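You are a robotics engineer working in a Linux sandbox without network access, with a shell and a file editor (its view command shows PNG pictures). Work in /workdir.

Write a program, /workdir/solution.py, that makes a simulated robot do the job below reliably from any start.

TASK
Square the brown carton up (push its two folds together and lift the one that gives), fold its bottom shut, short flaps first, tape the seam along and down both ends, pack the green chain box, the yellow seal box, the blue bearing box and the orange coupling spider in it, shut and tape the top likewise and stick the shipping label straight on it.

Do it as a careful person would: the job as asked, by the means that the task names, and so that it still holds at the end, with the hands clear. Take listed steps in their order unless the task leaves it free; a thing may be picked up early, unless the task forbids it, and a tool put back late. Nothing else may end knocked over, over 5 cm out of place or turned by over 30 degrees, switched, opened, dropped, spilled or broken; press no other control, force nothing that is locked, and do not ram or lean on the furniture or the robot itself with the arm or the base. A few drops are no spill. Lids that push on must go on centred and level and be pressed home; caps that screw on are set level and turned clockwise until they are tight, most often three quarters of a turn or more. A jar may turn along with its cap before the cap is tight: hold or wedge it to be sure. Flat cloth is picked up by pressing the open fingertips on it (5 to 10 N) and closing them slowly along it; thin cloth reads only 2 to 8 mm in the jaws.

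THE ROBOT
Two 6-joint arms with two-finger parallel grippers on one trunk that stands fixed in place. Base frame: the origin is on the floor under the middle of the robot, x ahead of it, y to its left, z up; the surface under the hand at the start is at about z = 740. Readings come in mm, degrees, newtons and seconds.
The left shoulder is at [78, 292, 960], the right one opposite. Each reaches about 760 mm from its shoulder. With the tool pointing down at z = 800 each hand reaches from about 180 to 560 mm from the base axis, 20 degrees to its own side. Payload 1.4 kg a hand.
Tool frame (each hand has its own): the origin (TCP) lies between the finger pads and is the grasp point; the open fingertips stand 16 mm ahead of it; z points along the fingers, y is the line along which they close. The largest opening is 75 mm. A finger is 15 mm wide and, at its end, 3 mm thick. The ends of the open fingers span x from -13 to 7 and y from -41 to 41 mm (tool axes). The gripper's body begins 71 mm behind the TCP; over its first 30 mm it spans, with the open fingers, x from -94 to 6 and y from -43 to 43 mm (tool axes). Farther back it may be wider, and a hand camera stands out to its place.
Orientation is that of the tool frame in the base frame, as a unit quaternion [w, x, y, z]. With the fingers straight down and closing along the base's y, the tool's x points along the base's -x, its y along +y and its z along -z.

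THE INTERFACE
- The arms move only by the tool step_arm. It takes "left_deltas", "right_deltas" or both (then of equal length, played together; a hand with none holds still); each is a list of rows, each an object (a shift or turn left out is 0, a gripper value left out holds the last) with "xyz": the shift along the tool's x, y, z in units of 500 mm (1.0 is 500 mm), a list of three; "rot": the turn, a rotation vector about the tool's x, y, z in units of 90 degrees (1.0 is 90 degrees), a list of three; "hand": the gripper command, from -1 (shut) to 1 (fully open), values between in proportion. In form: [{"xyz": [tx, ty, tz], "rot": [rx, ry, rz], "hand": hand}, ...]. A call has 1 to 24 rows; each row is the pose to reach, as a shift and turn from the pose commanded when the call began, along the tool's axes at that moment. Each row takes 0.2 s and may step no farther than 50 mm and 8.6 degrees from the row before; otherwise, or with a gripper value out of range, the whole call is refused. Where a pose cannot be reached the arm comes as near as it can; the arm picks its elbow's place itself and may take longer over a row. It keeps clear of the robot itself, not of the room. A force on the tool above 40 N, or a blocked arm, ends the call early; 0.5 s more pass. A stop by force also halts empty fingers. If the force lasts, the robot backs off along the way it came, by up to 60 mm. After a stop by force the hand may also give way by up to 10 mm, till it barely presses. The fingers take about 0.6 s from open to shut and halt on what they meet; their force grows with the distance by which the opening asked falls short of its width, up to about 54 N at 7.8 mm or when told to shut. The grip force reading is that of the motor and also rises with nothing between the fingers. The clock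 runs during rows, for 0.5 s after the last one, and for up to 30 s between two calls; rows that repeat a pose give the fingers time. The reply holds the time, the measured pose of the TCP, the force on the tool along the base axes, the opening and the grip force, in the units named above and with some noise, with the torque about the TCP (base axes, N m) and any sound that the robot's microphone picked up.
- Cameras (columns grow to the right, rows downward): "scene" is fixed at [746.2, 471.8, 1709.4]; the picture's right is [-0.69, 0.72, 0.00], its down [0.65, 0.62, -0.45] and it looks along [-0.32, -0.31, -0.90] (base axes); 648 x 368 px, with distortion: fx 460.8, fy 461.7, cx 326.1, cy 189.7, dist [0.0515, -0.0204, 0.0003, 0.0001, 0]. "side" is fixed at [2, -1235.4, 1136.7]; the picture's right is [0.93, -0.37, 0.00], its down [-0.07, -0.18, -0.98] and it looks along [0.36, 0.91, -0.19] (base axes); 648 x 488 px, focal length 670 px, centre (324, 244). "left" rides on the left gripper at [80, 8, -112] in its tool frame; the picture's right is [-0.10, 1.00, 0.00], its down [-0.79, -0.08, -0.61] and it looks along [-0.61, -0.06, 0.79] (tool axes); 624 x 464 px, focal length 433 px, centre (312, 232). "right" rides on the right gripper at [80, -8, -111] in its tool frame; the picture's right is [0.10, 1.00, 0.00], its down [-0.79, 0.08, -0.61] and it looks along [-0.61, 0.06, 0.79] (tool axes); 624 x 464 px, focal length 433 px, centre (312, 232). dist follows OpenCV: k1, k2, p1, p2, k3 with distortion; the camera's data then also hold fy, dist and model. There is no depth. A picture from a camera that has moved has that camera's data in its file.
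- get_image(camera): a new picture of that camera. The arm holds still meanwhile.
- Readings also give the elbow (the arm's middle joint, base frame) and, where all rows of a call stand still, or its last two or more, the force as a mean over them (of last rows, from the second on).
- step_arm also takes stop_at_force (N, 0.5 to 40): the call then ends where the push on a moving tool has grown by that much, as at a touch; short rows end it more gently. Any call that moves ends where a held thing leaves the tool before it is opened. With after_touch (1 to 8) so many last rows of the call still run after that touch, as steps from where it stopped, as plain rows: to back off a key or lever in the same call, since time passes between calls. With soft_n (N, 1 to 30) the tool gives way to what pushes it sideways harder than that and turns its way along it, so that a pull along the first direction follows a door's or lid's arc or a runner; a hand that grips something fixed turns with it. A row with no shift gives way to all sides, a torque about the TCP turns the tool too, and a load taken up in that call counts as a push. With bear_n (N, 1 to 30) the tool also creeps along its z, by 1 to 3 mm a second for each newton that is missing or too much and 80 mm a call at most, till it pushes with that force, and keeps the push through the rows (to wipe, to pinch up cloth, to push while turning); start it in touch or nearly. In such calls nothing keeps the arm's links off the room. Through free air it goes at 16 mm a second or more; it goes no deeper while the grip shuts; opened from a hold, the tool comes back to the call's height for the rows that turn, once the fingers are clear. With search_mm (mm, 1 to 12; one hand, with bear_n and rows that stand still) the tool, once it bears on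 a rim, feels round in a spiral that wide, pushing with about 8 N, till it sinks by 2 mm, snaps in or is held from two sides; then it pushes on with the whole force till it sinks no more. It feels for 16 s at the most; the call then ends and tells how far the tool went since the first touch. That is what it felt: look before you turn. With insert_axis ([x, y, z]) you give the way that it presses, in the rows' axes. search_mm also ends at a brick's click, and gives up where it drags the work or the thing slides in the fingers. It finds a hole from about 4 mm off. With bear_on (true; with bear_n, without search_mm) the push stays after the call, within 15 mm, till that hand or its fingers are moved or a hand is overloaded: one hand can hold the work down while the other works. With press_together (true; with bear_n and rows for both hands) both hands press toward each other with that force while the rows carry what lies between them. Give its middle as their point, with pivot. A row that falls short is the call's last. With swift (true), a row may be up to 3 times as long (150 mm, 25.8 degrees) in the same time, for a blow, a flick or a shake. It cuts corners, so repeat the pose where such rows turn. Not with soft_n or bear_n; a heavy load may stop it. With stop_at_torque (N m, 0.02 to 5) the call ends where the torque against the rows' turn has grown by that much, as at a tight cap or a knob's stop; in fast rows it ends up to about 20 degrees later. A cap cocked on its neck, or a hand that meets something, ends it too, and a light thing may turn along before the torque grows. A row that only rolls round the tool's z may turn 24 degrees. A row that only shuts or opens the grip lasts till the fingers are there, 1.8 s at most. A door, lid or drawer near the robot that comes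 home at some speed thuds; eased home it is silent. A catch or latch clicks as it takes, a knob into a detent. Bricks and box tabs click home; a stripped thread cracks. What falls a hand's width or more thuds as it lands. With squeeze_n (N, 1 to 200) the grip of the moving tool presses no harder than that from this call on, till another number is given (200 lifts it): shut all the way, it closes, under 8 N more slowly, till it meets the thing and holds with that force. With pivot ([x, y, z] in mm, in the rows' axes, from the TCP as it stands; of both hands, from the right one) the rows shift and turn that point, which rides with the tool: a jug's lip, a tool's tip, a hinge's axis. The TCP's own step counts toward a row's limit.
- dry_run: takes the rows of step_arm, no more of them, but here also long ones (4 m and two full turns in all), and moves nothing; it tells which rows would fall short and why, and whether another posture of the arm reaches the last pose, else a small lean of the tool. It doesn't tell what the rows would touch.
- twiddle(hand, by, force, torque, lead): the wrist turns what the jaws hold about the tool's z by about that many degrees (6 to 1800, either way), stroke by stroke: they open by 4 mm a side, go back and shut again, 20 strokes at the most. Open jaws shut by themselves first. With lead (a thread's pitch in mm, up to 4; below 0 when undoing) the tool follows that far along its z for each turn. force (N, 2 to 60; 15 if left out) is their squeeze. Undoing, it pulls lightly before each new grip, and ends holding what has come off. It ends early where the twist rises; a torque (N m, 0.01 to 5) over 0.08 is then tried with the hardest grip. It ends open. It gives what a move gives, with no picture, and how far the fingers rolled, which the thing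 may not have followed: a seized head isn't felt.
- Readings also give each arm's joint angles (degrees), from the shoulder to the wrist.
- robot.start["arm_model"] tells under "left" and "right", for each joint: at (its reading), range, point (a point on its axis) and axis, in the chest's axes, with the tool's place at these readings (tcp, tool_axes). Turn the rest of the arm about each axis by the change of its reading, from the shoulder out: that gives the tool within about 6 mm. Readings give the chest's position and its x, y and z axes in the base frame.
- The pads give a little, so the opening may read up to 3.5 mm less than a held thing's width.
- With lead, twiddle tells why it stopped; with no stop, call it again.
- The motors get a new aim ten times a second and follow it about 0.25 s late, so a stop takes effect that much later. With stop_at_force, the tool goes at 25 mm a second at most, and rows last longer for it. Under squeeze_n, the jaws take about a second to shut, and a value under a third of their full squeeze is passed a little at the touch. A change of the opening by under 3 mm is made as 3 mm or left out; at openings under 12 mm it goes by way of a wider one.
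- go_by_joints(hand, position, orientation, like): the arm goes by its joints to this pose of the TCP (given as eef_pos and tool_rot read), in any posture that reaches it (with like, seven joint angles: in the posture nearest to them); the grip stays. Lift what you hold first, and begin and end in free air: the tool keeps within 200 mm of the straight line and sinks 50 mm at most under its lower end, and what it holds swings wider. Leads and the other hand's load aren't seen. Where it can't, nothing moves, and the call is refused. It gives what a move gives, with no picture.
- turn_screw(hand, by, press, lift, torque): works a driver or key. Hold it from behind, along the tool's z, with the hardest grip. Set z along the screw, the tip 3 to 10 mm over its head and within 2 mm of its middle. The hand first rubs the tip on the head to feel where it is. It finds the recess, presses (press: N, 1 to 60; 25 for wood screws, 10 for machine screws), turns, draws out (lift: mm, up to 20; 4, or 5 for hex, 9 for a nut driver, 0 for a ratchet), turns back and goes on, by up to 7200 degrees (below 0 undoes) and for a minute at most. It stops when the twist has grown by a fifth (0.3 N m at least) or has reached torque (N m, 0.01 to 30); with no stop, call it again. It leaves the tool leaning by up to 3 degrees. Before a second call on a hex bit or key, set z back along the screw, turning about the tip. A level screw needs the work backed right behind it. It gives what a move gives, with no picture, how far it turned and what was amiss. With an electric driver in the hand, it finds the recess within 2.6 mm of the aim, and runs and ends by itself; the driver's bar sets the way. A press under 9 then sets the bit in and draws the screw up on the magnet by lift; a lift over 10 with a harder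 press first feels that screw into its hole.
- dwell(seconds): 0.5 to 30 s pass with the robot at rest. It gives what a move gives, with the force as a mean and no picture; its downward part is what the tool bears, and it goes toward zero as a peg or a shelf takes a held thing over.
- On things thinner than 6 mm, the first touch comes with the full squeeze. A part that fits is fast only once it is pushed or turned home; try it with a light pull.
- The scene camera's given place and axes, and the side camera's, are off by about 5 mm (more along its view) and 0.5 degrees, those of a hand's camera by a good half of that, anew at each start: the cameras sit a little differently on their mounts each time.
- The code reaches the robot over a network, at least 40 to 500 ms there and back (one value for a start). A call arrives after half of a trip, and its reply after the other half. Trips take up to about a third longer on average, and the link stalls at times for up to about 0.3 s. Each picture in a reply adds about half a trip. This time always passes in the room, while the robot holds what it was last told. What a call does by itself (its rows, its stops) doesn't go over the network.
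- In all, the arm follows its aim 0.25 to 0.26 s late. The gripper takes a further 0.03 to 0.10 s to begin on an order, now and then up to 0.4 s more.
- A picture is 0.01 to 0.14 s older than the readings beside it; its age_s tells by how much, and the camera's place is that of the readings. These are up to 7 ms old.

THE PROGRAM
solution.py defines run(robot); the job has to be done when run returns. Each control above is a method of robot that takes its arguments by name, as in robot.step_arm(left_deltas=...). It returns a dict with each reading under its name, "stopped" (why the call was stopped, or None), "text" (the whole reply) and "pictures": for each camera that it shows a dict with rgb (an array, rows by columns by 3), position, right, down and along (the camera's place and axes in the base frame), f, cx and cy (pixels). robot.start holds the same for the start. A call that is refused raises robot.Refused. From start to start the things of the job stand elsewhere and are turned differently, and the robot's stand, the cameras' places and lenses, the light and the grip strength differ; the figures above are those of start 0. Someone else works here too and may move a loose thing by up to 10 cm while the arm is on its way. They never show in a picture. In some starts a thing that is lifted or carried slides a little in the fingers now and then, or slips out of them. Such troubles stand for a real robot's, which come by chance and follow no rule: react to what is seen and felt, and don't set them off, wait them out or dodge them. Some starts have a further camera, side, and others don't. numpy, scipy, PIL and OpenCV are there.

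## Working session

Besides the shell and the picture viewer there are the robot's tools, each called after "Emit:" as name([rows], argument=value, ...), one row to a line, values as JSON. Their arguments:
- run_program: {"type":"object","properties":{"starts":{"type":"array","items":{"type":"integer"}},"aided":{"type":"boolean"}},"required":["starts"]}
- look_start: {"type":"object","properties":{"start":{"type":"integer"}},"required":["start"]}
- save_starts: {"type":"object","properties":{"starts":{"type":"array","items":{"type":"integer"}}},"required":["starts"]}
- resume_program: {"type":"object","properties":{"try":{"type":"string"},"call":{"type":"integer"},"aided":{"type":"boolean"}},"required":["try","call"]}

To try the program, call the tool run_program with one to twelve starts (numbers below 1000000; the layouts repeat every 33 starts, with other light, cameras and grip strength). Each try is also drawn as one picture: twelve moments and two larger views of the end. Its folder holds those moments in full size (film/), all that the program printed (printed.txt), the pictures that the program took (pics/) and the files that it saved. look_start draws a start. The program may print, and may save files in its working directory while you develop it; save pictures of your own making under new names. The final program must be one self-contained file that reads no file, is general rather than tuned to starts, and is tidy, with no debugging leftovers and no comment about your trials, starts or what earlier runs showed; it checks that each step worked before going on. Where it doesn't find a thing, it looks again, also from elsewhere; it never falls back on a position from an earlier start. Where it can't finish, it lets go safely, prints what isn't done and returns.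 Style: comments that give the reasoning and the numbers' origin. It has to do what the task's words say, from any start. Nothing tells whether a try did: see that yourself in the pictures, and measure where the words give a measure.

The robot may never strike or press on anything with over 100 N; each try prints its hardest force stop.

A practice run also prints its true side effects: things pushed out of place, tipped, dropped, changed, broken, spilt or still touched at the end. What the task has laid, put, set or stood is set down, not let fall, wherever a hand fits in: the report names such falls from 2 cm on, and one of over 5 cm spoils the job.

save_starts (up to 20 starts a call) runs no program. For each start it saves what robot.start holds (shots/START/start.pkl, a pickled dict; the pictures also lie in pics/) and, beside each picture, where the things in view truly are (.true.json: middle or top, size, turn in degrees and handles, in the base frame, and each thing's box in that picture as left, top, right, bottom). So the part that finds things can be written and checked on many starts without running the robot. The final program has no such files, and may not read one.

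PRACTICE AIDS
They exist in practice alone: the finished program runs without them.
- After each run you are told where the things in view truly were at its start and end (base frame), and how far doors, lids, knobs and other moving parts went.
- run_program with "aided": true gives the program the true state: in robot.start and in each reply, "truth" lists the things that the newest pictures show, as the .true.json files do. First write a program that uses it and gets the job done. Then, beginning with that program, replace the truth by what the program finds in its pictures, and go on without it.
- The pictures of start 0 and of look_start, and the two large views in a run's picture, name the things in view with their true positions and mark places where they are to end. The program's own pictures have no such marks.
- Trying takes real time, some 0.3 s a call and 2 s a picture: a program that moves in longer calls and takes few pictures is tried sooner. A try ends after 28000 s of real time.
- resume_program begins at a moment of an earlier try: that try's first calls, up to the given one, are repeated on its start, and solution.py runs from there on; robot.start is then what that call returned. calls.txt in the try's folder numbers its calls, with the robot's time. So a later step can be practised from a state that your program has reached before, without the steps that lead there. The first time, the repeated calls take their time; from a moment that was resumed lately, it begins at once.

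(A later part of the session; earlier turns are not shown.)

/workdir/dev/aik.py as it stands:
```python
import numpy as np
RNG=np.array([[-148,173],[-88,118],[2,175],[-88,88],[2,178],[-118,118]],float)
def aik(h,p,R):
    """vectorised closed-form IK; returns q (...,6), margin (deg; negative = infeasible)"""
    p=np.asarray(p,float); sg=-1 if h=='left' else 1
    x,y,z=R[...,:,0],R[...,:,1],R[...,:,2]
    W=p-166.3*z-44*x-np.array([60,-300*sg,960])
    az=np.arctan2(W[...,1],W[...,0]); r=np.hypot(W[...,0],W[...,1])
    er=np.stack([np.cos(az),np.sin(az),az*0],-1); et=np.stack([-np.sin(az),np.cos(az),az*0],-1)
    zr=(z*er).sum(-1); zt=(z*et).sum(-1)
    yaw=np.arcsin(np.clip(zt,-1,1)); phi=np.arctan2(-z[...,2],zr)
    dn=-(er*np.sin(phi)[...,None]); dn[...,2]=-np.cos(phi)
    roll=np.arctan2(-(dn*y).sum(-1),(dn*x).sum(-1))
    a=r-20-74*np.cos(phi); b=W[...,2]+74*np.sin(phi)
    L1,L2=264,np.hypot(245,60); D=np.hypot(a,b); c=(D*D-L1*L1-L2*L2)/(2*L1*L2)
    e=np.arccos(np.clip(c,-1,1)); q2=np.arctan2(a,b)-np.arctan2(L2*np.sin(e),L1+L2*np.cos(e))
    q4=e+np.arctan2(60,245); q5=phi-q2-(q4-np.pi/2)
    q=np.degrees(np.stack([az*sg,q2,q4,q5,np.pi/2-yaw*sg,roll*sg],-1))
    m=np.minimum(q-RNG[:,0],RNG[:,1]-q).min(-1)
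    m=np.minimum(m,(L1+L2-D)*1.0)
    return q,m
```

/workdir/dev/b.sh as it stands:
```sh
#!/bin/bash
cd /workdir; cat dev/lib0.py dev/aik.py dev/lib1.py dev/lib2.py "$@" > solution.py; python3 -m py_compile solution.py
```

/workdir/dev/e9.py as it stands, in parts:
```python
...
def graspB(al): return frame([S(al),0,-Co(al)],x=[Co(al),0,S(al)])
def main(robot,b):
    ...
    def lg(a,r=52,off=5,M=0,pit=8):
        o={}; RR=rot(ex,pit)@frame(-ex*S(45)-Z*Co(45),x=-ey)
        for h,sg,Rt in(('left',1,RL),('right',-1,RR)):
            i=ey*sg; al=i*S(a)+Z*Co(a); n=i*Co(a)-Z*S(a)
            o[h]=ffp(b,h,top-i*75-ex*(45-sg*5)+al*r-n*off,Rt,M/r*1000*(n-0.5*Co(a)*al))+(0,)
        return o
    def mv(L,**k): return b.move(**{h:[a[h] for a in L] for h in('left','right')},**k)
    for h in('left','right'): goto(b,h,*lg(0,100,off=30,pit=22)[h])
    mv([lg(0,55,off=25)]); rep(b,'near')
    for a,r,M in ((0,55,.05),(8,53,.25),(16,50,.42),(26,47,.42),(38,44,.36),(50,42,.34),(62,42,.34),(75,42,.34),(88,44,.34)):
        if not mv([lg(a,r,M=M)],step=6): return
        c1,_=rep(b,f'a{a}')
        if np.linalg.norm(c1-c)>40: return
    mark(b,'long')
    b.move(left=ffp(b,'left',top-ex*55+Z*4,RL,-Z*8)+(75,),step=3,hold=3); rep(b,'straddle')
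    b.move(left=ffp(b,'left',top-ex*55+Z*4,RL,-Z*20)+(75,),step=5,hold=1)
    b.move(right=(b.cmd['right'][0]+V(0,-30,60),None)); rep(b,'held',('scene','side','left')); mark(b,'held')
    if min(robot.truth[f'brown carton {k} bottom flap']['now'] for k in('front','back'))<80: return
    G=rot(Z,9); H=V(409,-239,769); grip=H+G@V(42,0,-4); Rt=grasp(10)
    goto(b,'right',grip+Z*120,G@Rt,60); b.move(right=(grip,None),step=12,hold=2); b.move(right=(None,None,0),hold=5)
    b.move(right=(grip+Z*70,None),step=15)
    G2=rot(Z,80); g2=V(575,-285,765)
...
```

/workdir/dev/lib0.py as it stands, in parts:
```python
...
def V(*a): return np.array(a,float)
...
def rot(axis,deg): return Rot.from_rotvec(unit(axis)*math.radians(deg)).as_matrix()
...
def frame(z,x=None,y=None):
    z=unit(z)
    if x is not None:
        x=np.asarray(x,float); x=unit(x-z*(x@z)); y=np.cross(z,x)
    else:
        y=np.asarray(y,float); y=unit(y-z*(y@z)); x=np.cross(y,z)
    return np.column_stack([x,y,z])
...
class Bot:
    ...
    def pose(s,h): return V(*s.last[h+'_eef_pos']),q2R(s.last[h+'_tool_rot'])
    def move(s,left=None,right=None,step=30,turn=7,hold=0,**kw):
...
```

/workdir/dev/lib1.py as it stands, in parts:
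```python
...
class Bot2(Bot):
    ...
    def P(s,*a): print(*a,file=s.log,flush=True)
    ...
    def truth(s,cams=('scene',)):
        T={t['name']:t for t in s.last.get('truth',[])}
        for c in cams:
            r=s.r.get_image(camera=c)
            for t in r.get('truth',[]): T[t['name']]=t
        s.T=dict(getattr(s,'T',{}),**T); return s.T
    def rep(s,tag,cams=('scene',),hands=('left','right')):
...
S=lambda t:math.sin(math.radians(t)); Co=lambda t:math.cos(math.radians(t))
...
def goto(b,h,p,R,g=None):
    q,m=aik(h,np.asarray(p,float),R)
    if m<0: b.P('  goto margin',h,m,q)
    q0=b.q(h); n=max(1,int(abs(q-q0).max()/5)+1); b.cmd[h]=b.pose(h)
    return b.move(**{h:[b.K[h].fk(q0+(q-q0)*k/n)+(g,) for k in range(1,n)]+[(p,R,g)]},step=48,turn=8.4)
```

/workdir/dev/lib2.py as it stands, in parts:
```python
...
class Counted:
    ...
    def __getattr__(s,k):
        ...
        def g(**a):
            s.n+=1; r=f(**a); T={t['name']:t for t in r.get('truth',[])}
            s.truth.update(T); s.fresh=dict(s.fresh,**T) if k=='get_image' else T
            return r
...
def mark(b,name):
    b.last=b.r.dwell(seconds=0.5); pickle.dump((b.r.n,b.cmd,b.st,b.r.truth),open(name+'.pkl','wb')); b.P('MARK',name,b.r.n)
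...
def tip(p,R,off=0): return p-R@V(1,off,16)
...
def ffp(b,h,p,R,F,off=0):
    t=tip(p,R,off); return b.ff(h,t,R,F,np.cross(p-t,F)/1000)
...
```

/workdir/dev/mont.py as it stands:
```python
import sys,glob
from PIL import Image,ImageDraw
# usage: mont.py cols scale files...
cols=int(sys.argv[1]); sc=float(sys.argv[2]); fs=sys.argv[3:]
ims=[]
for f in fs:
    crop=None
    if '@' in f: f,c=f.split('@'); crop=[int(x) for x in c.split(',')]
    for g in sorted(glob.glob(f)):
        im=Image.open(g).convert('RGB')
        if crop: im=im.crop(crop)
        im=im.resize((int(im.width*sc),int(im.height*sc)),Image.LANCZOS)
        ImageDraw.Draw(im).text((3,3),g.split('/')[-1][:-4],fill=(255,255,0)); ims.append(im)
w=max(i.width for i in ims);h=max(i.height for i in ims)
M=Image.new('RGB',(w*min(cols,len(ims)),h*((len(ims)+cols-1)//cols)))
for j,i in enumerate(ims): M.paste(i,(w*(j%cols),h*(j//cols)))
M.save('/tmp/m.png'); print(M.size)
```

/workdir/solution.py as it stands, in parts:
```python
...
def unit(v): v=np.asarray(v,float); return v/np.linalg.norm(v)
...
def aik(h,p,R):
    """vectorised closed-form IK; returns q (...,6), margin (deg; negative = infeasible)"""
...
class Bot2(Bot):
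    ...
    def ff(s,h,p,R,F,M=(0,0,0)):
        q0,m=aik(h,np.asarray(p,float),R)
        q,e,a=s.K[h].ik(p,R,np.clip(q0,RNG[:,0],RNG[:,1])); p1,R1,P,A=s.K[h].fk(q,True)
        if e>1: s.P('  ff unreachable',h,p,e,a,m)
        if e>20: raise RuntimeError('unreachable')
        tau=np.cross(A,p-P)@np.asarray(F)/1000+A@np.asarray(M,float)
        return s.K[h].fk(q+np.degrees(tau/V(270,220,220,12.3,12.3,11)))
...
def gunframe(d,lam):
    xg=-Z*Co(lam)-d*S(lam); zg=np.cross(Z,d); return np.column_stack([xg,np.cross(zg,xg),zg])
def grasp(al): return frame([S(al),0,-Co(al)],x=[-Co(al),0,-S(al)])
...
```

View /tmp/m.png

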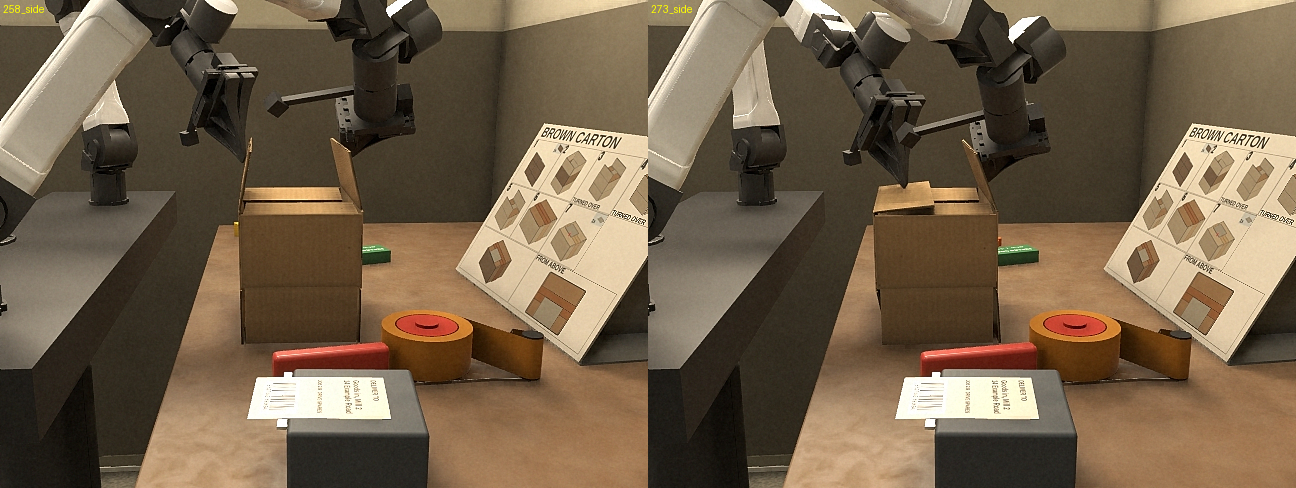

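```bash
cd /workdir
python3 - <<'E'
s=open('dev/e9.py').read()
a=s.index("    def lg("); e=s.index("    mark(b,'long')")
s=s[:a]+'''    def one(h,a,r,M,off=5,pit=8,top=top):
        sg=1 if h=='left' else -1; Rt=RL if sg>0 else rot(ex,pit)@frame(-ex*S(45)-Z*Co(45),x=-ey)
        i=ey*sg; al=i*S(a)+Z*Co(a); n=i*Co(a)-Z*S(a)
        return ffp(b,h,top-i*75-ex*(45-sg*5)+al*r-n*off,Rt,M/r*1000*(n-0.5*Co(a)*al))+(0,)
    HS=('left','right')
    for h in HS: goto(b,h,*one(h,0,100,0,off=30,pit=22))
    b.move(**{h:one(h,0,57,0,off=25) for h in HS})
    b.move(**{h:one(h,0,57,.05) for h in HS},step=6)
    M={h:.2 for h in HS}; A={h:0 for h in HS}
    for it in range(22):
        b.move(**{h:one(h,min(A[h]+5,min(A.values())+12,89),57-12*min(1,A[h]/60),M[h]) for h in HS},step=6)
        c1,_=rep(b,f'it{it} {M}',('scene','side'))
        for h,k in(('left','front'),('right','back')):
            a=robot.truth[f'brown carton {k} bottom flap']['now']
            if a<A[h]+3 and a<min(A.values())+8: M[h]=round(M[h]+.08,2)
            if a>A[h]+9: M[h]=round(M[h]-.06,2)
            A[h]=a
        if np.linalg.norm(c1-c)>40: return
        if min(A.values())>84: break
    top=c1+Z*51
'''+s[e:]
open('dev/e9.py','w').write(s)
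E
dev/b.sh dev/e9.py
```

```text
(no output)
```

Emit:
resume_program(try="020_start1", call=204, aided=true)

```text
start 1: the program ran to its end; ended at 322 s after 43 calls; force stops 0; side effects: sp carton back bottom is still touched; picture: runs/025_start1/film.png
truly, at the start (base frame, mm): brown carton middle [352.0, 144.0, 742.0], turned -84.0 degrees; green chain box middle [525.0, 297.0, 752.0], turned -163.0 degrees; brown carton inside top [307.0, 140.0, 818.0], turned -84.0 degrees; yellow seal box middle [315.0, 507.0, 755.0], turned 119.0 degrees; blue bearing box middle [373.0, 340.0, 750.0], turned 1.0 degrees; orange coupling spider middle [498.0, 421.0, 749.0], turned 128.0 degrees; shipping label middle [388.0, -412.0, 815.0], turned -95.0 degrees; brown carton back bottom flap middle [278.0, -14.0, 751.0], turned to 0.0 degrees (shut 90.0, open 0.0); brown carton right bottom flap middle [285.0, -43.0, 744.0], turned to -0.0 degrees (shut 90.0, open 0.0); brown carton back wall middle [366.0, -5.0, 751.0], turned to 178.0 degrees (shut 90.0, open 0.0); brown carton front bottom flap middle [263.0, 136.0, 742.0], turned to 0.0 degrees (shut 90.0, open 0.0); brown carton right wall middle [369.0, -35.0, 744.0], turned to 2.0 degrees (shut 90.0, open 0.0); brown carton left bottom flap middle [264.0, 166.0, 748.0], turned to 0.0 degrees (shut 90.0, open 0.0); brown carton left wall middle [349.0, 174.0, 748.0], turned to 2.0 degrees (shut 90.0, open 0.0); brown carton back top flap middle [455.0, 4.0, 751.0], turned to 0.0 degrees (shut 90.0, open 0.0); brown carton right top flap middle [454.0, -27.0, 744.0], turned to -0.0 degrees (shut 90.0, open 0.0)
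truly, at the end (base frame, mm): brown carton middle [249.0, 29.0, 866.0], turned -104.0 degrees; green chain box middle [525.0, 297.0, 752.0], turned -163.0 degrees; brown carton inside top [323.0, 11.0, 911.0], turned -104.0 degrees; yellow seal box middle [315.0, 507.0, 755.0], turned 119.0 degrees; blue bearing box middle [374.0, 337.0, 750.0], turned 1.0 degrees; orange coupling spider middle [498.0, 421.0, 749.0], turned 128.0 degrees; shipping label middle [388.0, -412.0, 815.0], turned -95.0 degrees; brown carton back bottom flap middle [390.0, -12.0, 955.0], turned to 9.7 degrees (shut 90.0, open 0.0); brown carton left bottom flap middle [337.0, 75.0, 909.0], turned to 96.8 degrees (shut 90.0, open 0.0); brown carton front bottom flap middle [285.0, 20.0, 926.0], turned to 76.2 degrees (shut 90.0, open 0.0); brown carton back wall middle [397.0, -13.0, 866.0], turned to 92.6 degrees (shut 90.0, open 0.0); brown carton left wall middle [348.0, 112.0, 866.0], turned to 87.4 degrees (shut 90.0, open 0.0); brown carton right bottom flap middle [308.0, -59.0, 910.0], turned to 95.5 degrees (shut 90.0, open 0.0); brown carton back top flap middle [398.0, -14.0, 778.0], turned to -1.8 degrees (shut 90.0, open 0.0); brown carton right wall middle [298.0, -96.0, 866.0], turned to 87.4 degrees (shut 90.0, open 0.0); brown carton left top flap middle [348.0, 112.0, 782.0], turned to 0.0 degrees (shut 90.0, open 0.0)
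truly, parts that move: brown carton back bottom flap turns from 90 (shut) to 0 (open) degrees: 0 at the start, -1.4 to 22.2 on the way, 9.7 at the end; brown carton right bottom flap turns from 90 (shut) to 0 (open) degrees: -0 at the start, -0 to 101.1 on the way, 95.5 at the end; brown carton back wall turns from 90 (shut) to 0 (open) degrees: 178 at the start, 92.6 to 178 on the way, 92.6 at the end; brown carton front bottom flap turns from 90 (shut) to 0 (open) degrees: 0 at the start, -1.4 to 76.2 on the way, 76.2 at the end; brown carton right wall turns from 90 (shut) to 0 (open) degrees: 2 at the start, 2 to 87.4 on the way, 87.4 at the end; brown carton left bottom flap turns from 90 (shut) to 0 (open) degrees: 0 at the start, 0 to 101.3 on the way, 96.8 at the end; brown carton left wall turns from 90 (shut) to 0 (open) degrees: 2 at the start, 2 to 87.4 on the way, 87.4 at the end; brown carton back top flap turns from 90 (shut) to 0 (open) degrees: 0 at the start, -4 to 0.6 on the way, -1.8 at the end
```

```bash
cd /workdir; cat runs/025_start1/log.txt | sed 's/ey\[[^]]*\] exz[^ ]* //'
```

```text
  REACH [('right', 'row 3 (row 3: joint 4 at its end (1 is at the shoulder); short by 22.0 mm and 0.0 degrees)')]
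[295s #207] start: c[389,-2,866] yaw-91 th87 r1 lb=101 rb=101 | L e[0,0,0] F[-2,0,0] g0 | R e[0,0,0] F[-3,-2,-1] g0
[307s #214] it0 {'left': 0.2,'right': 0.2}: c[385,0,866] yaw-94 th87 r1 bb=8 fb=8 lb=98 rb=98 | L e[-8,-3,-4] F[-4,1,0] g0 | R e[13,2,2] F[7,1,2] g0
[308s #217] it1 {'left': 0.2,'right': 0.2}: c[384,0,866] yaw-94 th87 r1 bb=10 fb=12 lb=98 rb=98 | L e[-10,-4,-3] F[-6,1,2] g0 | R e[17,3,4] F[7,0,5] g0
[309s #220] it2 {'left': 0.2,'right': 0.28}: c[384,0,867] yaw-94 th87 r1 bb=11 fb=14 lb=98 rb=97 | L e[-11,-5,-3] F[-8,2,3] g0 | R e[23,2,2] F[4,0,-1] g0
[311s #223] it3 {'left': 0.28,'right': 0.36}: c[384,-1,866] yaw-94 th87 r1 bb=12 fb=17 lb=98 rb=97 | L e[-12,-8,-1] F[-7,0,4] g0 | R e[27,4,4] F[9,1,4] g0
[312s #226] it4 {'left': 0.36,'right': 0.44}: c[382,-1,866] yaw-94 th87 r1 bb=13 fb=22 ft=2 lb=98 rb=97 | L e[-13,-10,0] F[-6,-2,5] g0 | R e[31,4,4] F[10,2,4] g0
[314s #229] it5 {'left': 0.36,'right': 0.52}: c[379,-1,866] yaw-94 th87 r1 bb=14 bt=-2 fb=27 ft=4 lb=98 rb=97 | L e[-13,-11,2] F[-6,-2,6] g0 | R e[33,6,6] F[10,1,5] g0
[315s #232] it6 {'left': 0.36,'right': 0.6}: c[378,-1,866] yaw-94 th87 r1 bb=14 bt=-2 fb=31 ft=5 lb=98 rb=97 | L e[-12,-12,2] F[-5,-1,8] g0 | R e[37,8,8] F[8,1,6] g0
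[316s #235] it7 {'left': 0.36,'right': 0.68}: c[376,-1,866] yaw-94 th87 r1 bb=17 bt=-3 fb=33 ft=6 lb=98 rb=97 | L e[-12,-11,2] F[-6,-1,6] g0 | R e[40,10,9] F[11,1,6] g0
[318s #238] it8 {'left': 0.36,'right': 0.76}: c[371,0,866] yaw-94 th87 r1 bb=21 bt=-3 fb=40 ft=10 lb=98 rb=97 | L e[-13,-12,1] F[-8,-1,4] g0 | R e[40,10,8] F[10,1,7] g0
[319s #241] it9 {'left': 0.36,'right': 0.76}: c[369,0,866] yaw-94 th87 r1 bb=21 bt=-4 fb=48 ft=11 lb=98 rb=97 | L e[-12,-12,2] F[-8,-2,5] g0 | R e[40,12,11] F[12,1,8] g0
[320s #244] it10 {'left': 0.36,'right': 0.84}: c[367,0,866] yaw-94 th87 r1 bb=22 bt=-4 fb=50 ft=12 lb=98 rb=97 | L e[-12,-13,3] F[-6,-2,4] g0 | R e[43,13,12] F[12,1,8] g0
[322s #247] it11 {'left': 0.36,'right': 0.92}: c[326,7,866] yaw-103 th87 r1 bb=10 bt=-2 fb=76 lb=97 rb=96 | L e[-14,-7,-3] F[-7,3,4] g0 | R e[32,4,-1] F[5,-1,2] g0
```

```bash
cd /workdir; python3 - <<'E'
s=open('dev/e9.py').read()
s=s.replace("M/r*1000*(n-0.5*Co(a)*al))","M/r*1000*(n-0.1*al))")
s=s.replace("""        c1,_=rep(b,f'it{it} {M}',('scene','side'))
""","""        c1,_=rep(b,f'it{it} {list(M.values())}',('scene','side'))
        for h,sg in(('left',1),('right',-1)):
            p,Rm=b.pose(h); t=p+Rm@V(1,0,16)-(c1+Z*51-ey*sg*75); b.P('    tip',h,round(t@ey*sg),round(t[2]))
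        top=c1+Z*51
""").replace("57-12*min(1,A[h]/60),M[h])","57-12*min(1,A[h]/60),M[h],off=8,top=(top+c+Z*51)/2)")
open('dev/e9.py','w').write(s)
E
dev/b.sh dev/e9.py
```

```text
(no output)
```

Emit:
resume_program(try="020_start1", call=204, aided=true)

```text
start 1: the program ran to its end; ended at 374 s after 84 calls; force stops 0; side effects: sp gun is still touched; picture: runs/026_start1/film.png
truly, at the start (base frame, mm): brown carton middle [352.0, 144.0, 742.0], turned -84.0 degrees; green chain box middle [525.0, 297.0, 752.0], turned -163.0 degrees; brown carton inside top [307.0, 140.0, 818.0], turned -84.0 degrees; yellow seal box middle [315.0, 507.0, 755.0], turned 119.0 degrees; blue bearing box middle [373.0, 340.0, 750.0], turned 1.0 degrees; orange coupling spider middle [498.0, 421.0, 749.0], turned 128.0 degrees; shipping label middle [388.0, -412.0, 815.0], turned -95.0 degrees; brown carton back bottom flap middle [278.0, -14.0, 751.0], turned to 0.0 degrees (shut 90.0, open 0.0); brown carton right bottom flap middle [285.0, -43.0, 744.0], turned to -0.0 degrees (shut 90.0, open 0.0); brown carton back wall middle [366.0, -5.0, 751.0], turned to 178.0 degrees (shut 90.0, open 0.0); brown carton front bottom flap middle [263.0, 136.0, 742.0], turned to 0.0 degrees (shut 90.0, open 0.0); brown carton right wall middle [369.0, -35.0, 744.0], turned to 2.0 degrees (shut 90.0, open 0.0); brown carton left bottom flap middle [264.0, 166.0, 748.0], turned to 0.0 degrees (shut 90.0, open 0.0); brown carton left wall middle [349.0, 174.0, 748.0], turned to 2.0 degrees (shut 90.0, open 0.0); brown carton back top flap middle [455.0, 4.0, 751.0], turned to 0.0 degrees (shut 90.0, open 0.0); brown carton right top flap middle [454.0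, -27.0, 744.0], turned to -0.0 degrees (shut 90.0, open 0.0)
truly, at the end (base frame, mm): brown carton middle [346.0, 76.0, 866.0], turned -143.0 degrees; green chain box middle [525.0, 297.0, 752.0], turned -163.0 degrees; yellow seal box middle [315.0, 507.0, 755.0], turned 119.0 degrees; blue bearing box middle [374.0, 337.0, 750.0], turned 1.0 degrees; orange coupling spider middle [498.0, 421.0, 749.0], turned 128.0 degrees; shipping label middle [388.0, -412.0, 815.0], turned -95.0 degrees; red tape gun middle [517.0, -228.0, 952.0], turned 76.0 degrees; brown carton front bottom flap middle [364.0, 52.0, 940.0], turned to 52.6 degrees (shut 90.0, open 0.0); brown carton front top flap middle [346.0, 76.0, 778.0], turned to 1.0 degrees (shut 90.0, open 0.0); brown carton left bottom flap middle [444.0, 55.0, 911.0], turned to 93.7 degrees (shut 90.0, open 0.0); brown carton right bottom flap middle [335.0, -30.0, 913.0], turned to 89.4 degrees (shut 90.0, open 0.0); brown carton left wall middle [475.0, 76.0, 866.0], turned to 87.4 degrees (shut 90.0, open 0.0); brown carton right wall middle [304.0, -52.0, 866.0], turned to 87.4 degrees (shut 90.0, open 0.0); brown carton back bottom flap middle [414.0, -27.0, 940.0], turned to 53.2 degrees (shut 90.0, open 0.0); brown carton left top flap middle [475.0, 77.0, 781.0], turned to -0.7 degrees (shut 90.0, open 0.0); brown carton right top flap middle [304.0, -51.0, 781.0], turned to 1.0 degrees (shut 90.0, open 0.0)
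truly, parts that move: brown carton back bottom flap turns from 90 (shut) to 0 (open) degrees: 0 at the start, -1.4 to 90.4 on the way, 53.2 at the end; brown carton right bottom flap turns from 90 (shut) to 0 (open) degrees: -0 at the start, -0 to 101.1 on the way, 89.4 at the end; brown carton back wall turns from 90 (shut) to 0 (open) degrees: 178 at the start, 92.2 to 178 on the way, 92.2 at the end; brown carton front bottom flap turns from 90 (shut) to 0 (open) degrees: 0 at the start, -1.4 to 90.4 on the way, 52.6 at the end; brown carton right wall turns from 90 (shut) to 0 (open) degrees: 2 at the start, 2 to 87.8 on the way, 87.4 at the end; brown carton left bottom flap turns from 90 (shut) to 0 (open) degrees: 0 at the start, 0 to 101.3 on the way, 93.7 at the end; brown carton left wall turns from 90 (shut) to 0 (open) degrees: 2 at the start, 2 to 87.8 on the way, 87.4 at the end; brown carton back top flap turns from 90 (shut) to 0 (open) degrees: 0 at the start, -0.1 to 1.6 on the way, 0.8 at the end
```

```bash
cd /workdir; cat runs/026_start1/log.txt | sed 's/ey\[[^]]*\] exz[^ ]* //' | tr '\n' '~' | sed 's/~    tip left/ tipL/g; s/~    tip right/ tipR/g' | tr '~' '\n'
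```

```text
  REACH [('right', 'row 3 (row 3: joint 4 at its end (1 is at the shoulder); short by 22.0 mm and 0.0 degrees)')]
[295s #207] start: c[389,-2,866] yaw-91 th87 r1 lb=101 rb=101 | L e[0,0,0] F[-2,0,0] g0 | R e[0,0,0] F[-3,-2,-1] g0
[307s #214] it0 [0.2,0.2]: c[388,-5,866] yaw-90 th88 r1 bb=9 fb=6 lb=95 rb=90 | L e[-9,0,-7] F[-3,1,-2] g0 | R e[10,0,-1] F[4,0,0] g0 tipL -1 55 tipR 0 54
[308s #217] it1 [0.2,0.2]: c[388,-6,866] yaw-90 th88 r1 bb=13 fb=11 lb=95 rb=90 | L e[-9,-1,-6] F[-6,2,1] g0 | R e[14,2,2] F[7,2,3] g0 tipL 4 54 tipR 4 53
[309s #220] it2 [0.2,0.2]: c[388,-6,866] yaw-90 th88 r1 bb=14 fb=13 lb=95 rb=90 | L e[-10,-2,-5] F[-6,2,2] g0 | R e[16,2,3] F[9,2,3] g0 tipL 6 52 tipR 6 53
[311s #223] it3 [0.28,0.28]: c[388,-6,866] yaw-90 th88 r1 bb=14 fb=15 lb=95 rb=90 | L e[-13,-3,-6] F[-7,3,2] g0 | R e[21,3,4] F[8,0,5] g0 tipL 9 51 tipR 8 52
[312s #226] it4 [0.36,0.36]: c[388,-6,866] yaw-90 th88 r1 bb=15 fb=20 lb=95 rb=90 | L e[-14,-5,-6] F[-6,2,3] g0 | R e[26,4,5] F[8,0,4] g0 tipL 12 50 tipR 9 51
[313s #229] it5 [0.36,0.44]: c[386,-6,866] yaw-90 th87 r1 bb=19 fb=24 lb=95 rb=90 | L e[-13,-6,-4] F[-7,0,3] g0 | R e[27,5,6] F[5,-1,1] g0 tipL 17 48 tipR 12 49
[315s #232] it6 [0.36,0.44]: c[386,-6,866] yaw-90 th87 r1 bb=27 fb=29 lb=95 rb=90 | L e[-11,-7,-1] F[-7,0,6] g0 | R e[26,5,7] F[9,2,6] g0 tipL 20 46 tipR 18 47
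[316s #235] it7 [0.36,0.44]: c[386,-6,866] yaw-90 th87 r1 bb=40 fb=34 lb=95 rb=90 | L e[-9,-8,1] F[-6,2,4] g0 | R e[22,7,8] F[8,2,5] g0 tipL 23 44 tipR 26 42
[317s #238] it8 [0.36,0.38]: c[387,-6,866] yaw-90 th87 r1 bb=54 fb=39 lb=95 rb=90 | L e[-6,-9,4] F[-6,1,5] g0 | R e[17,8,10] F[5,1,6] g0 tipL 26 42 tipR 35 33
[318s #241] it9 [0.36,0.32]: c[388,-6,866] yaw-90 th87 r1 bb=59 fb=44 lb=95 rb=90 | L e[-3,-10,7] F[-5,1,6] g0 | R e[13,8,11] F[5,2,6] g0 tipL 29 39 tipR 36 29
[320s #244] it10 [0.36,0.32]: c[389,-6,866] yaw-90 th87 r1 bb=66 bt=2 fb=52 lb=95 rb=90 | L e[1,-11,9] F[-3,1,5] g0 | R e[12,9,11] F[4,1,6] g0 tipL 33 34 tipR 38 24
[321s #247] it11 [0.36,0.32]: c[389,-6,866] yaw-90 th87 r1 bb=74 bt=2 fb=60 lb=95 rb=90 | L e[5,-12,13] F[-4,2,7] g0 | R e[10,9,11] F[4,3,6] g0 tipL 37 29 tipR 40 18
[323s #250] it12 [0.36,0.32]: c[388,-6,866] yaw-90 th87 r1 bb=81 fb=70 lb=95 rb=90 | L e[10,-14,16] F[-1,0,7] g0 | R e[9,10,11] F[4,2,5] g0 tipL 40 21 tipR 41 12
[324s #253] it13 [0.3,0.32]: c[388,-6,866] yaw-90 th87 r1 bb=90 fb=80 lb=95 rb=90 | L e[11,-12,16] F[0,0,7] g0 | R e[6,10,12] F[3,3,5] g0 tipL 42 15 tipR 41 5
[325s #256] it14 [0.24,0.32]: c[388,-6,866] yaw-90 th87 r1 bb=90 fb=87 lb=95 rb=90 | L e[11,-11,15] F[0,-1,6] g0 | R e[4,10,15] F[2,0,9] g0 tipL 43 9 tipR 41 4
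MARK long 257
[330s #260] straddle: c[388,-6,866] yaw-90 th87 r1 bb=90 fb=90 lb=95 rb=90 | L e[19,-21,26] F[0,0,11] g75 | R e[4,10,15] F[2,1,8] g0
[334s #265] held: c[387,-6,866] yaw-90 th87 r1 bb=90 fb=90 lb=95 rb=91 | L e[50,-44,49] F[0,0,21] g75 | R e[0,2,-3] F[-1,0,-1] g0
MARK held 266
[355s #277] parked: c[389,12,866] yaw-143 th87 r1 bb=53 fb=53 lb=94 rb=89 | L e[1,-3,1] F[0,0,0] g75 | R e[4,-2,9] F[-1,0,1] g60
{'name': 'red tape gun', 'centre': [576.0, -224.0, 769.0], 'size': [307.0, 125.0, 58.0], 'yaw': 78.0, 'tilt': 0, 'foot_top_z': [740.0, 798.0], 'handles': [[574.0, -319.0, 769.0]]} [ 579.8 -286.   774.2]
[368s #284] regrasp: c[389,12,866] yaw-143 th87 r1 bb=53 fb=53 lb=94 rb=89 | L e[1,-3,1] F[-1,0,1] g75 | R e[-3,0,-2] F[3,-1,2] g22
[372s #287] lifted: c[389,12,866] yaw-143 th87 r1 bb=53 fb=53 lb=94 rb=89 | L e[1,-3,1] F[0,0,0] g75 | R e[-2,-5,-12] F[0,1,-5] g22
{'name': 'red tape gun', 'centre': [517.0, -228.0, 952.0], 'size': [307.0, 125.0, 58.0], 'yaw': 76.0, 'tilt': 7, 'foot_top_z': [904.0, 1000.0], 'handles': [[511.0, -322.0, 964.0]]} (array([ 520.4, -282.6,  953.2]), array([[ 0.2,  1. ,  0. ],
       [ 1. , -0.2,  0.1],
       [ 0.1, -0. , -1. ]]))
MARK gun 288
```

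```bash
cd /workdir; ls runs/026_start1/film; python3 dev/mont.py 3 0.66 'runs/026_start1/film/0[4-9]*'
```

```text
00_293s.png
01_307s.png
02_309s.png
03_312s.png
04_315s.png
05_317s.png
06_321s.png
07_324s.png
08_330s.png
09_354s.png
10_368s.png
11_374s.png
(1266, 528)
```

View /tmp/m.png

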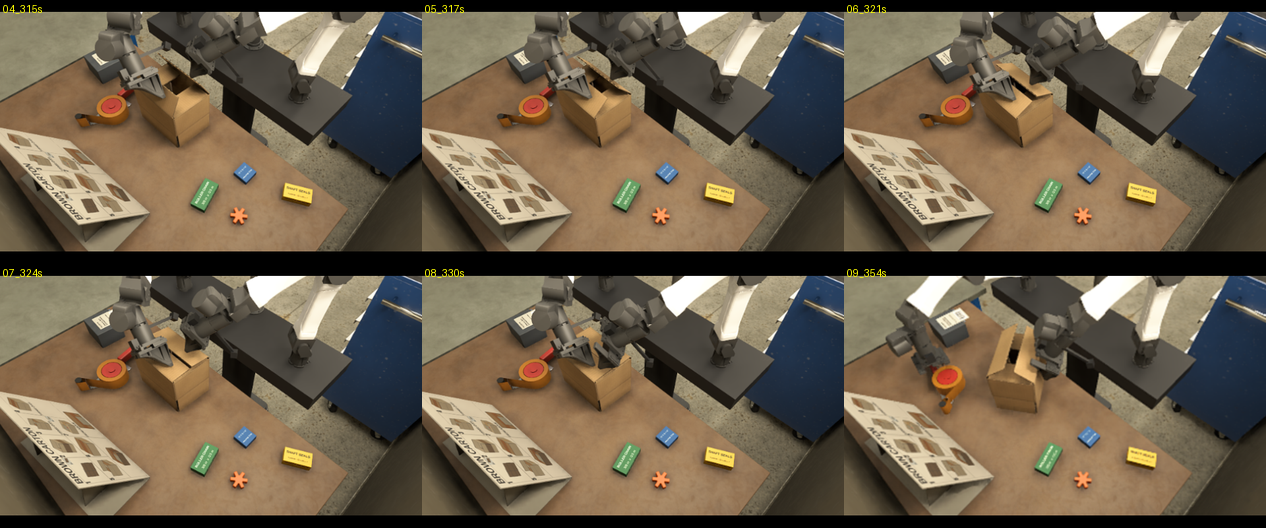

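```bash
cd /workdir; sed -n '257,280p' runs/026_start1/calls.txt | cut -c1-220; ls runs/026_start1/pics | grep png | tail -16 | tr '\n' ' '
```

```text
257 326.4 s dwell
258 329.9 s step_arm
259 330.0 s get_image
260 330.1 s get_image
261 333.2 s step_arm
262 334.5 s step_arm
263 334.6 s get_image
264 334.7 s get_image
265 334.9 s get_image
266 336.0 s dwell
267 338.0 s step_arm
268 341.1 s step_arm
269 343.3 s step_arm
270 345.0 s step_arm
271 347.9 s step_arm
272 351.4 s step_arm
273 353.6 s step_arm
274 354.8 s step_arm
275 354.9 s get_image
276 355.1 s get_image
277 355.3 s get_image
278 361.0 s step_arm
279 363.8 s step_arm
280 366.0 s step_arm
293_side.png 295_scene.png 296_side.png 299_scene.png 300_side.png 303_scene.png 304_side.png 305_left.png 316_scene.png 317_side.png 318_right.png 323_scene.png 324_side.png 325_right.png 327_scene.png 328_side.png 
```

```bash
cd /workdir
python3 - <<'E'
s=open('dev/lib2.py').read()
s=s.replace("""            s.truth.update(T);""","""            if k!='get_image' and 'left_eef_pos' in r:
                with open('trace.txt','a') as f_: print(s.n,round(r['time_s']),k[:4],*[f"{h[0].upper()}{np.round(r[h+'_eef_pos']).astype(int)} F{np.round(r[h+'_force']).astype(int)} g{r[h+'_grip_width']:.0f}" for h in('left','right')],r.get('stopped') or '',r.get('sound',''),file=f_)
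            s.truth.update(T);""")
s+='''
ROLLER=V(108,-60,0); COM=V(-5,-5,0)
def gunff(b,roller,G,F=V(0,0,0),W=4.2):
    """command for the right hand: roller centre at `roller`, gun frame G, roller exerting F"""
    gp,gR=b.st['grasp']; o=roller-G@ROLLER; p=o+G@gp; R=G@gR
    M=np.cross(roller-p,F)+np.cross(o+G@COM-p,Z*W)
    return b.ff('right',p,R,F+Z*W,M/1000)
def gunnow(b):
    gp,gR=b.st['grasp']; p,R=b.pose('right'); G=R@gR.T; o=p-G@gp
    return o+G@ROLLER,G,o
def grep(b,tag,cams=('scene','side')):
    r=rep(b,tag,cams); ro,G,o=gunnow(b); g=b.r.fresh.get('red tape gun')
    b.P('    roller',ro.round(),'xg',G[:,0].round(2).tolist(),*( ['dC',(V(*g['centre'])-o-G@V(-30.5,-9.5,0)).round(),'dH',(V(*g['handles'][0])-o-G@V(-122,-24,0)).round()] if g else []),[k for k in b.r.fresh if 'tape' in k and 'gun' not in k],b.last.get('sound',''))
    return r
'''
open('dev/lib2.py','w').write(s)
E
cat > dev/e10.py <<'E'
FROM='026_start1/held'
def main(robot,b):
    p,R=b.pose('left'); b.move(left=(p,R),step=15); b.move(left=(p+V(0,20,70),R))
    c,R=rep(b,'free')
    ex=unit(R[:,0]*[1,1,0]); ey=np.cross(Z,ex); top=c+Z*54.5; d=-ex
    RL=frame(ex*S(25)-Z*Co(25),x=-ex)
    goto(b,'left',tip(top+d*65+Z*80,RL),RL,58)
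    b.move(left=(tip(top+d*65+Z*35,RL),RL),step=10)
    b.move(left=ffp(b,'left',top+d*65,RL,-Z*14),step=5); rep(b,'closed')
    G=rot(Z,9); H=V(409,-239,769); grip=H+G@V(42,0,-4); Rt=grasp(10)
    goto(b,'right',grip+Z*120,G@Rt,60); b.move(right=(grip,None),step=12,hold=2); b.move(right=(None,None,0),hold=5)
    b.move(right=(grip+Z*70,None),step=15)
    G2=rot(Z,80); g2=V(575,-285,765)
    b.move(right=(g2+Z*70,G2@Rt)); b.move(right=(g2+Z*3,None),step=6,hold=2); b.move(right=(None,None,60),hold=4)
    b.move(right=(g2+Z*80,None)); rep(b,'parked',('scene','side','right')); g=robot.fresh.get('red tape gun')
    G2=rot(Z,g['yaw']); o=V(*g['handles'][0])-G2@V(-122,-24,0); g2=o+G2@V(-85,-24,-2)
    Rt=graspB(15)
    goto(b,'right',g2+Z*70,G2@Rt,60); b.move(right=(g2,None),step=12,hold=2); b.move(right=(None,None,0),hold=5)
    p,R=b.pose('right'); b.st['grasp']=(G2.T@(p-o),G2.T@R); grep(b,'regrasp')
    b.move(right=(g2+V(-60,0,200),None),step=15); grep(b,'lifted')
    G=gunframe(d,10); ro=top-d*(105+45)-Z*45
    goto(b,'right',*gunff(b,ro+V(0,-80,40),G)); grep(b,'upright')
    b.move(right=gunff(b,ro,G),step=15,hold=2); grep(b,'before',('scene','side','right','left'))
    b.st.update(top=top,d=d); mark(b,'gun')
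E
dev/b.sh dev/e10.py; python3 - <<'E'
exec(open('solution.py').read().split('FROM=None')[0])
d=V(0,1,0)
for al in(10,15,25):
  for y,z,l in((-230,915,10),(-150,875,10),(-117,930,10),(0,932,10),(117,932,10),(117,875,10),(117,875,45),(160,890,10),(160,890,-20),(160,890,-50)):
    G=gunframe(d,l); o=V(389,y,z)-G@V(108,-60,0); print(int(aik('right',o+G@V(-85,-24,-2),G@frame([S(al),0,-Co(al)],x=[Co(al),0,S(al)]))[1]),end=' ')
  print()
E
```

```text
40 38 39 27 20 20 -36 18 30 30 
46 44 40 28 22 22 -76 14 34 31 
58 48 43 34 -16 17 -142 -27 43 33 
```

Emit:
resume_program(try="026_start1", call=266, aided=true)

```text
start 1: the program ran to its end; ended at 392 s after 38 calls; force stops 0; side effects: sp carton back bottom is still touched; sp carton front bottom is still touched; sp gun is still touched; picture: runs/027_start1/film.png
truly, at the start (base frame, mm): brown carton middle [352.0, 144.0, 742.0], turned -84.0 degrees; green chain box middle [525.0, 297.0, 752.0], turned -163.0 degrees; brown carton inside top [307.0, 140.0, 818.0], turned -84.0 degrees; yellow seal box middle [315.0, 507.0, 755.0], turned 119.0 degrees; blue bearing box middle [373.0, 340.0, 750.0], turned 1.0 degrees; orange coupling spider middle [498.0, 421.0, 749.0], turned 128.0 degrees; shipping label middle [388.0, -412.0, 815.0], turned -95.0 degrees; brown carton back bottom flap middle [278.0, -14.0, 751.0], turned to 0.0 degrees (shut 90.0, open 0.0); brown carton right bottom flap middle [285.0, -43.0, 744.0], turned to -0.0 degrees (shut 90.0, open 0.0); brown carton back wall middle [366.0, -5.0, 751.0], turned to 178.0 degrees (shut 90.0, open 0.0); brown carton front bottom flap middle [263.0, 136.0, 742.0], turned to 0.0 degrees (shut 90.0, open 0.0); brown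 carton right wall middle [369.0, -35.0, 744.0], turned to 2.0 degrees (shut 90.0, open 0.0); brown carton left bottom flap middle [264.0, 166.0, 748.0], turned to 0.0 degrees (shut 90.0, open 0.0); brown carton left wall middle [349.0, 174.0, 748.0], turned to 2.0 degrees (shut 90.0, open 0.0); brown carton back top flap middle [455.0, 4.0, 751.0], turned to 0.0 degrees (shut 90.0, open 0.0); brown carton right top flap middle [454.0, -27.0, 744.0], turned to -0.0 degrees (shut 90.0, open 0.0)
truly, at the end (base frame, mm): brown carton middle [311.0, -13.0, 866.0], turned -90.0 degrees; green chain box middle [525.0, 297.0, 752.0], turned -163.0 degrees; brown carton inside top [388.0, -12.0, 911.0], turned -90.0 degrees; yellow seal box middle [315.0, 507.0, 755.0], turned 119.0 degrees; blue bearing box middle [374.0, 337.0, 750.0], turned 1.0 degrees; orange coupling spider middle [498.0, 421.0, 749.0], turned 128.0 degrees; shipping label middle [388.0, -412.0, 815.0], turned -95.0 degrees; brown carton left bottom flap middle [386.0, 53.0, 910.0], turned to 94.9 degrees (shut 90.0, open 0.0); brown carton left wall middle [388.0, 91.0, 866.0], turned to 87.4 degrees (shut 90.0, open 0.0); brown carton front bottom flap middle [350.0, -13.0, 917.0], turned to 90.4 degrees (shut 90.0, open 0.0); red tape gun middle [380.0, -174.0, 1036.0], turned -86.0 degrees; brown carton back bottom flap middle [427.0, -19.0, 918.0], turned to 88.8 degrees (shut 90.0, open 0.0); brown carton back wall middle [465.0, -19.0, 866.0], turned to 92.6 degrees (shut 90.0, open 0.0); brown carton right bottom flap middle [390.0, -84.0, 912.0], turned to 91.1 degrees (shut 90.0, open 0.0); brown carton left top flap middle [388.0, 91.0, 781.0], turned to -0.0 degrees (shut 90.0, open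 0.0); brown carton front top flap middle [314.0, -13.0, 778.0], turned to 3.8 degrees (shut 90.0, open 0.0)
truly, parts that move: brown carton back bottom flap turns from 90 (shut) to 0 (open) degrees: 0 at the start, -1.4 to 90.3 on the way, 88.8 at the end; brown carton right bottom flap turns from 90 (shut) to 0 (open) degrees: -0 at the start, -0 to 101.1 on the way, 91.1 at the end; brown carton back wall turns from 90 (shut) to 0 (open) degrees: 178 at the start, 92.2 to 178 on the way, 92.6 at the end; brown carton front bottom flap turns from 90 (shut) to 0 (open) degrees: 0 at the start, -1.4 to 90.4 on the way, 90.4 at the end; brown carton right wall turns from 90 (shut) to 0 (open) degrees: 2 at the start, 2 to 87.8 on the way, 87.4 at the end; brown carton left bottom flap turns from 90 (shut) to 0 (open) degrees: 0 at the start, 0 to 101.3 on the way, 94.9 at the end; brown carton left wall turns from 90 (shut) to 0 (open) degrees: 2 at the start, 2 to 87.8 on the way, 87.4 at the end; brown carton back top flap turns from 90 (shut) to 0 (open) degrees: 0 at the start, -0.1 to 1.6 on the way, 0.3 at the end
```

```bash
cd /workdir; cat > dev/lg.sh <<'E'
#!/bin/bash
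d=$(ls -d /workdir/runs/* | tail -1); echo $d; cat $d/log.txt | sed 's/ey\[[^]]*\] exz[^ ]* //' ; tail -5 $d/printed.txt 2>/dev/null
E
chmod +x dev/lg.sh; dev/lg.sh; d=$(ls -d runs/* | tail -1); python3 dev/mont.py 2 0.9 $(ls $d/pics/*.png | tail -4)
```

```text
/workdir/runs/027_start1
[339s #270] free: c[386,0,866] yaw-88 th87 r1 bb=54 fb=53 lb=95 rb=91 | L e[1,-1,-2] F[0,-1,-2] g75 | R e[0,1,-3] F[0,0,-1] g0
[347s #275] closed: c[386,0,866] yaw-88 th87 r1 bb=89 fb=90 lb=95 rb=91 | L e[8,-10,14] F[0,1,23] g58 | R e[0,1,-3] F[0,0,-1] g0
[366s #286] parked: c[391,-16,866] yaw-90 th87 r1 bb=88 fb=90 ft=2 lb=95 rb=91 | L e[14,-21,15] F[0,-3,18] g58 | R e[2,0,6] F[-4,0,0] g60
[379s #292] regrasp: c[390,-16,866] yaw-90 th87 r1 bb=88 fb=90 ft=2 lb=95 rb=91 | L e[14,-21,15] F[1,-2,19] g58 | R e[-1,-3,-3] F[-3,0,0] g22
    roller [ 651. -111.  769.] xg [0.19, 0.98, -0.0] dC [-2.  3. -0.] dH [-1.  1. -0.] [] 
[382s #295] lifted: c[390,-16,866] yaw-90 th87 r1 bb=88 fb=90 ft=2 lb=95 rb=91 | L e[14,-21,15] F[0,-1,18] g58 | R e[1,-6,-9] F[0,1,-6] g22
    roller [ 595. -115.  957.] xg [0.2, 0.98, -0.03] dC [-2.  2. -0.] dH [-1. -1. -0.] [] 
[387s #298] upright: c[388,-16,866] yaw-90 th87 r1 bb=89 fb=90 ft=4 lb=95 rb=91 | L e[11,-21,15] F[0,-2,19] g58 | R e[-8,0,-7] F[2,0,-2] g22
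    roller [ 392. -221.  929.] xg [0.02, -0.13, -0.99] dC [-9. -2.  0.] dH [-7. -1.  3.] [] 
[390s #303] before: c[388,-16,866] yaw-90 th87 r1 bb=89 fb=90 ft=4 lb=95 rb=91 | L e[11,-21,15] F[1,-2,19] g58 | R e[-8,0,0] F[0,0,-3] g22
    roller [ 391. -142.  891.] xg [0.02, -0.14, -0.99] dC [-9. -1.  1.] dH [-7. -0.  2.] [] 
MARK gun 304
(1166, 878)
```

View /tmp/m.png

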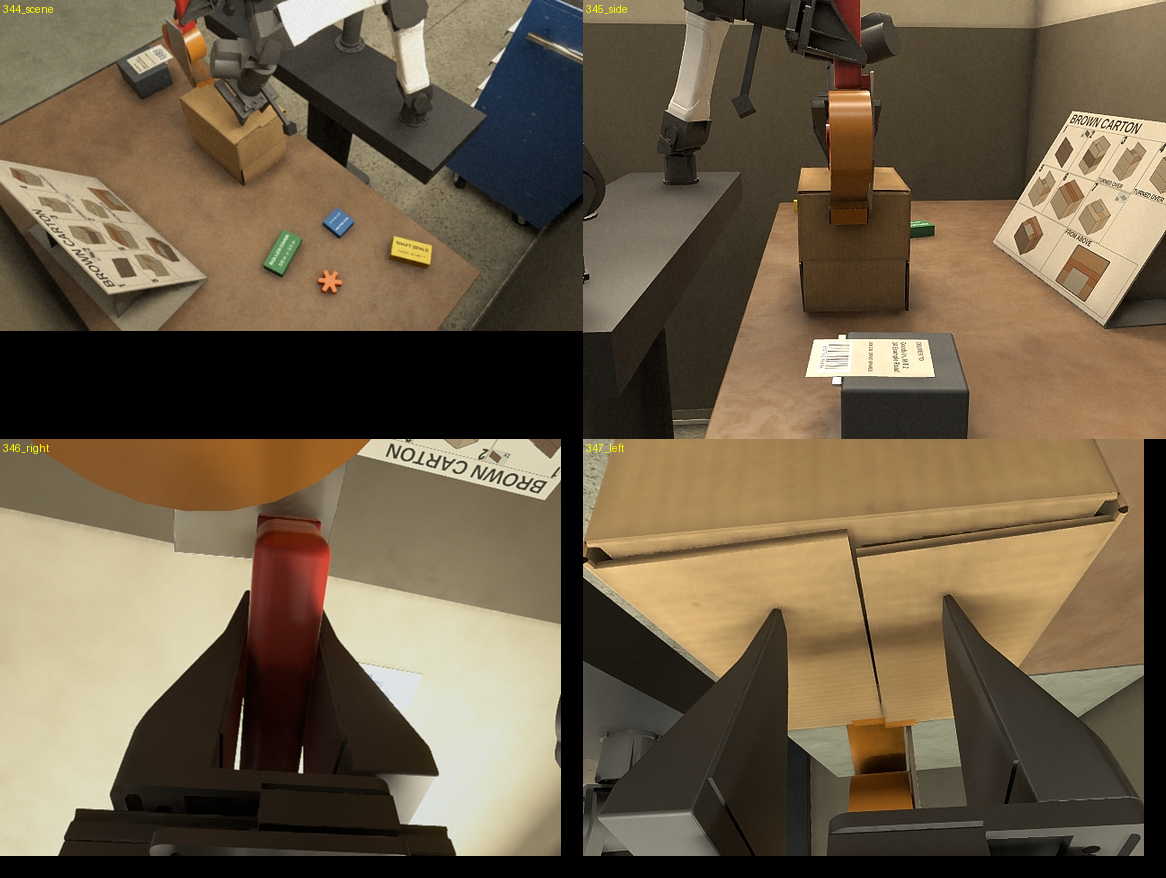

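```bash
cd /workdir; d=runs/027_start1; sed -n '5,22p' $d/trace.txt | cut -c1-100; python3 dev/mont.py 2 4 $d/pics/347_left.png@260,280,410,400 $d/pics/345_side.png@220,150,370,270
```

```text
273 347 step L[381  74 934] F[ 0  1 23] g58 R[418  -6 974] F[ 0  0 -1] g0  
276 349 step L[388  63 935] F[ 0 -2 19] g58 R[ 457 -220  892] F[-2 -1  0] g60  
277 352 step L[388  63 935] F[ 0 -1 19] g58 R[ 452 -234  770] F[0 0 2] g60  
278 354 step L[388  63 935] F[ 1 -2 20] g58 R[ 452 -235  770] F[-2  0  2] g22  
279 356 step L[388  63 935] F[ 0 -2 18] g58 R[ 445 -236  834] F[ 0  0 -6] g22  
280 359 step L[387  63 935] F[ 0 -2 19] g58 R[ 576 -291  840] F[-6  0 -4] g22  
281 362 step L[387  63 935] F[ 0 -3 18] g58 R[ 580 -287  775] F[1 0 0] g22  
282 365 step L[387  63 935] F[ 0 -2 17] g58 R[ 579 -288  774] F[ 3 -1 -1] g60  
283 366 step L[387  63 935] F[ 0 -3 18] g58 R[ 577 -285  851] F[-4  0  0] g60  
287 372 step L[387  63 935] F[ 1 -2 19] g58 R[ 548 -279  840] F[-2  1 -1] g60  
288 374 step L[387  63 935] F[ 1 -2 18] g58 R[ 579 -295  836] F[-4  0  0] g60  
289 376 step L[387  63 935] F[ 1 -2 19] g58 R[ 579 -297  768] F[1 0 2] g60  
290 379 step L[387  63 935] F[ 1 -2 19] g58 R[ 578 -296  764] F[-3  0  0] g22  
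293 382 step L[387  63 935] F[ 0 -1 18] g58 R[ 520 -300  958] F[ 0  1 -6] g22  
296 387 step L[384  63 935] F[ 0 -2 19] g58 R[ 394 -232 1128] F[ 2  0 -2] g22  
299 390 step L[384  63 935] F[ 1 -2 19] g58 R[ 392 -151 1090] F[ 0  0 -3] g22  
304 392 dwel L[384  63 935] F[ 0 -1 18] g58 R[ 392 -151 1090] F[ 0 -1 -3] g22  
(1200, 480)
```

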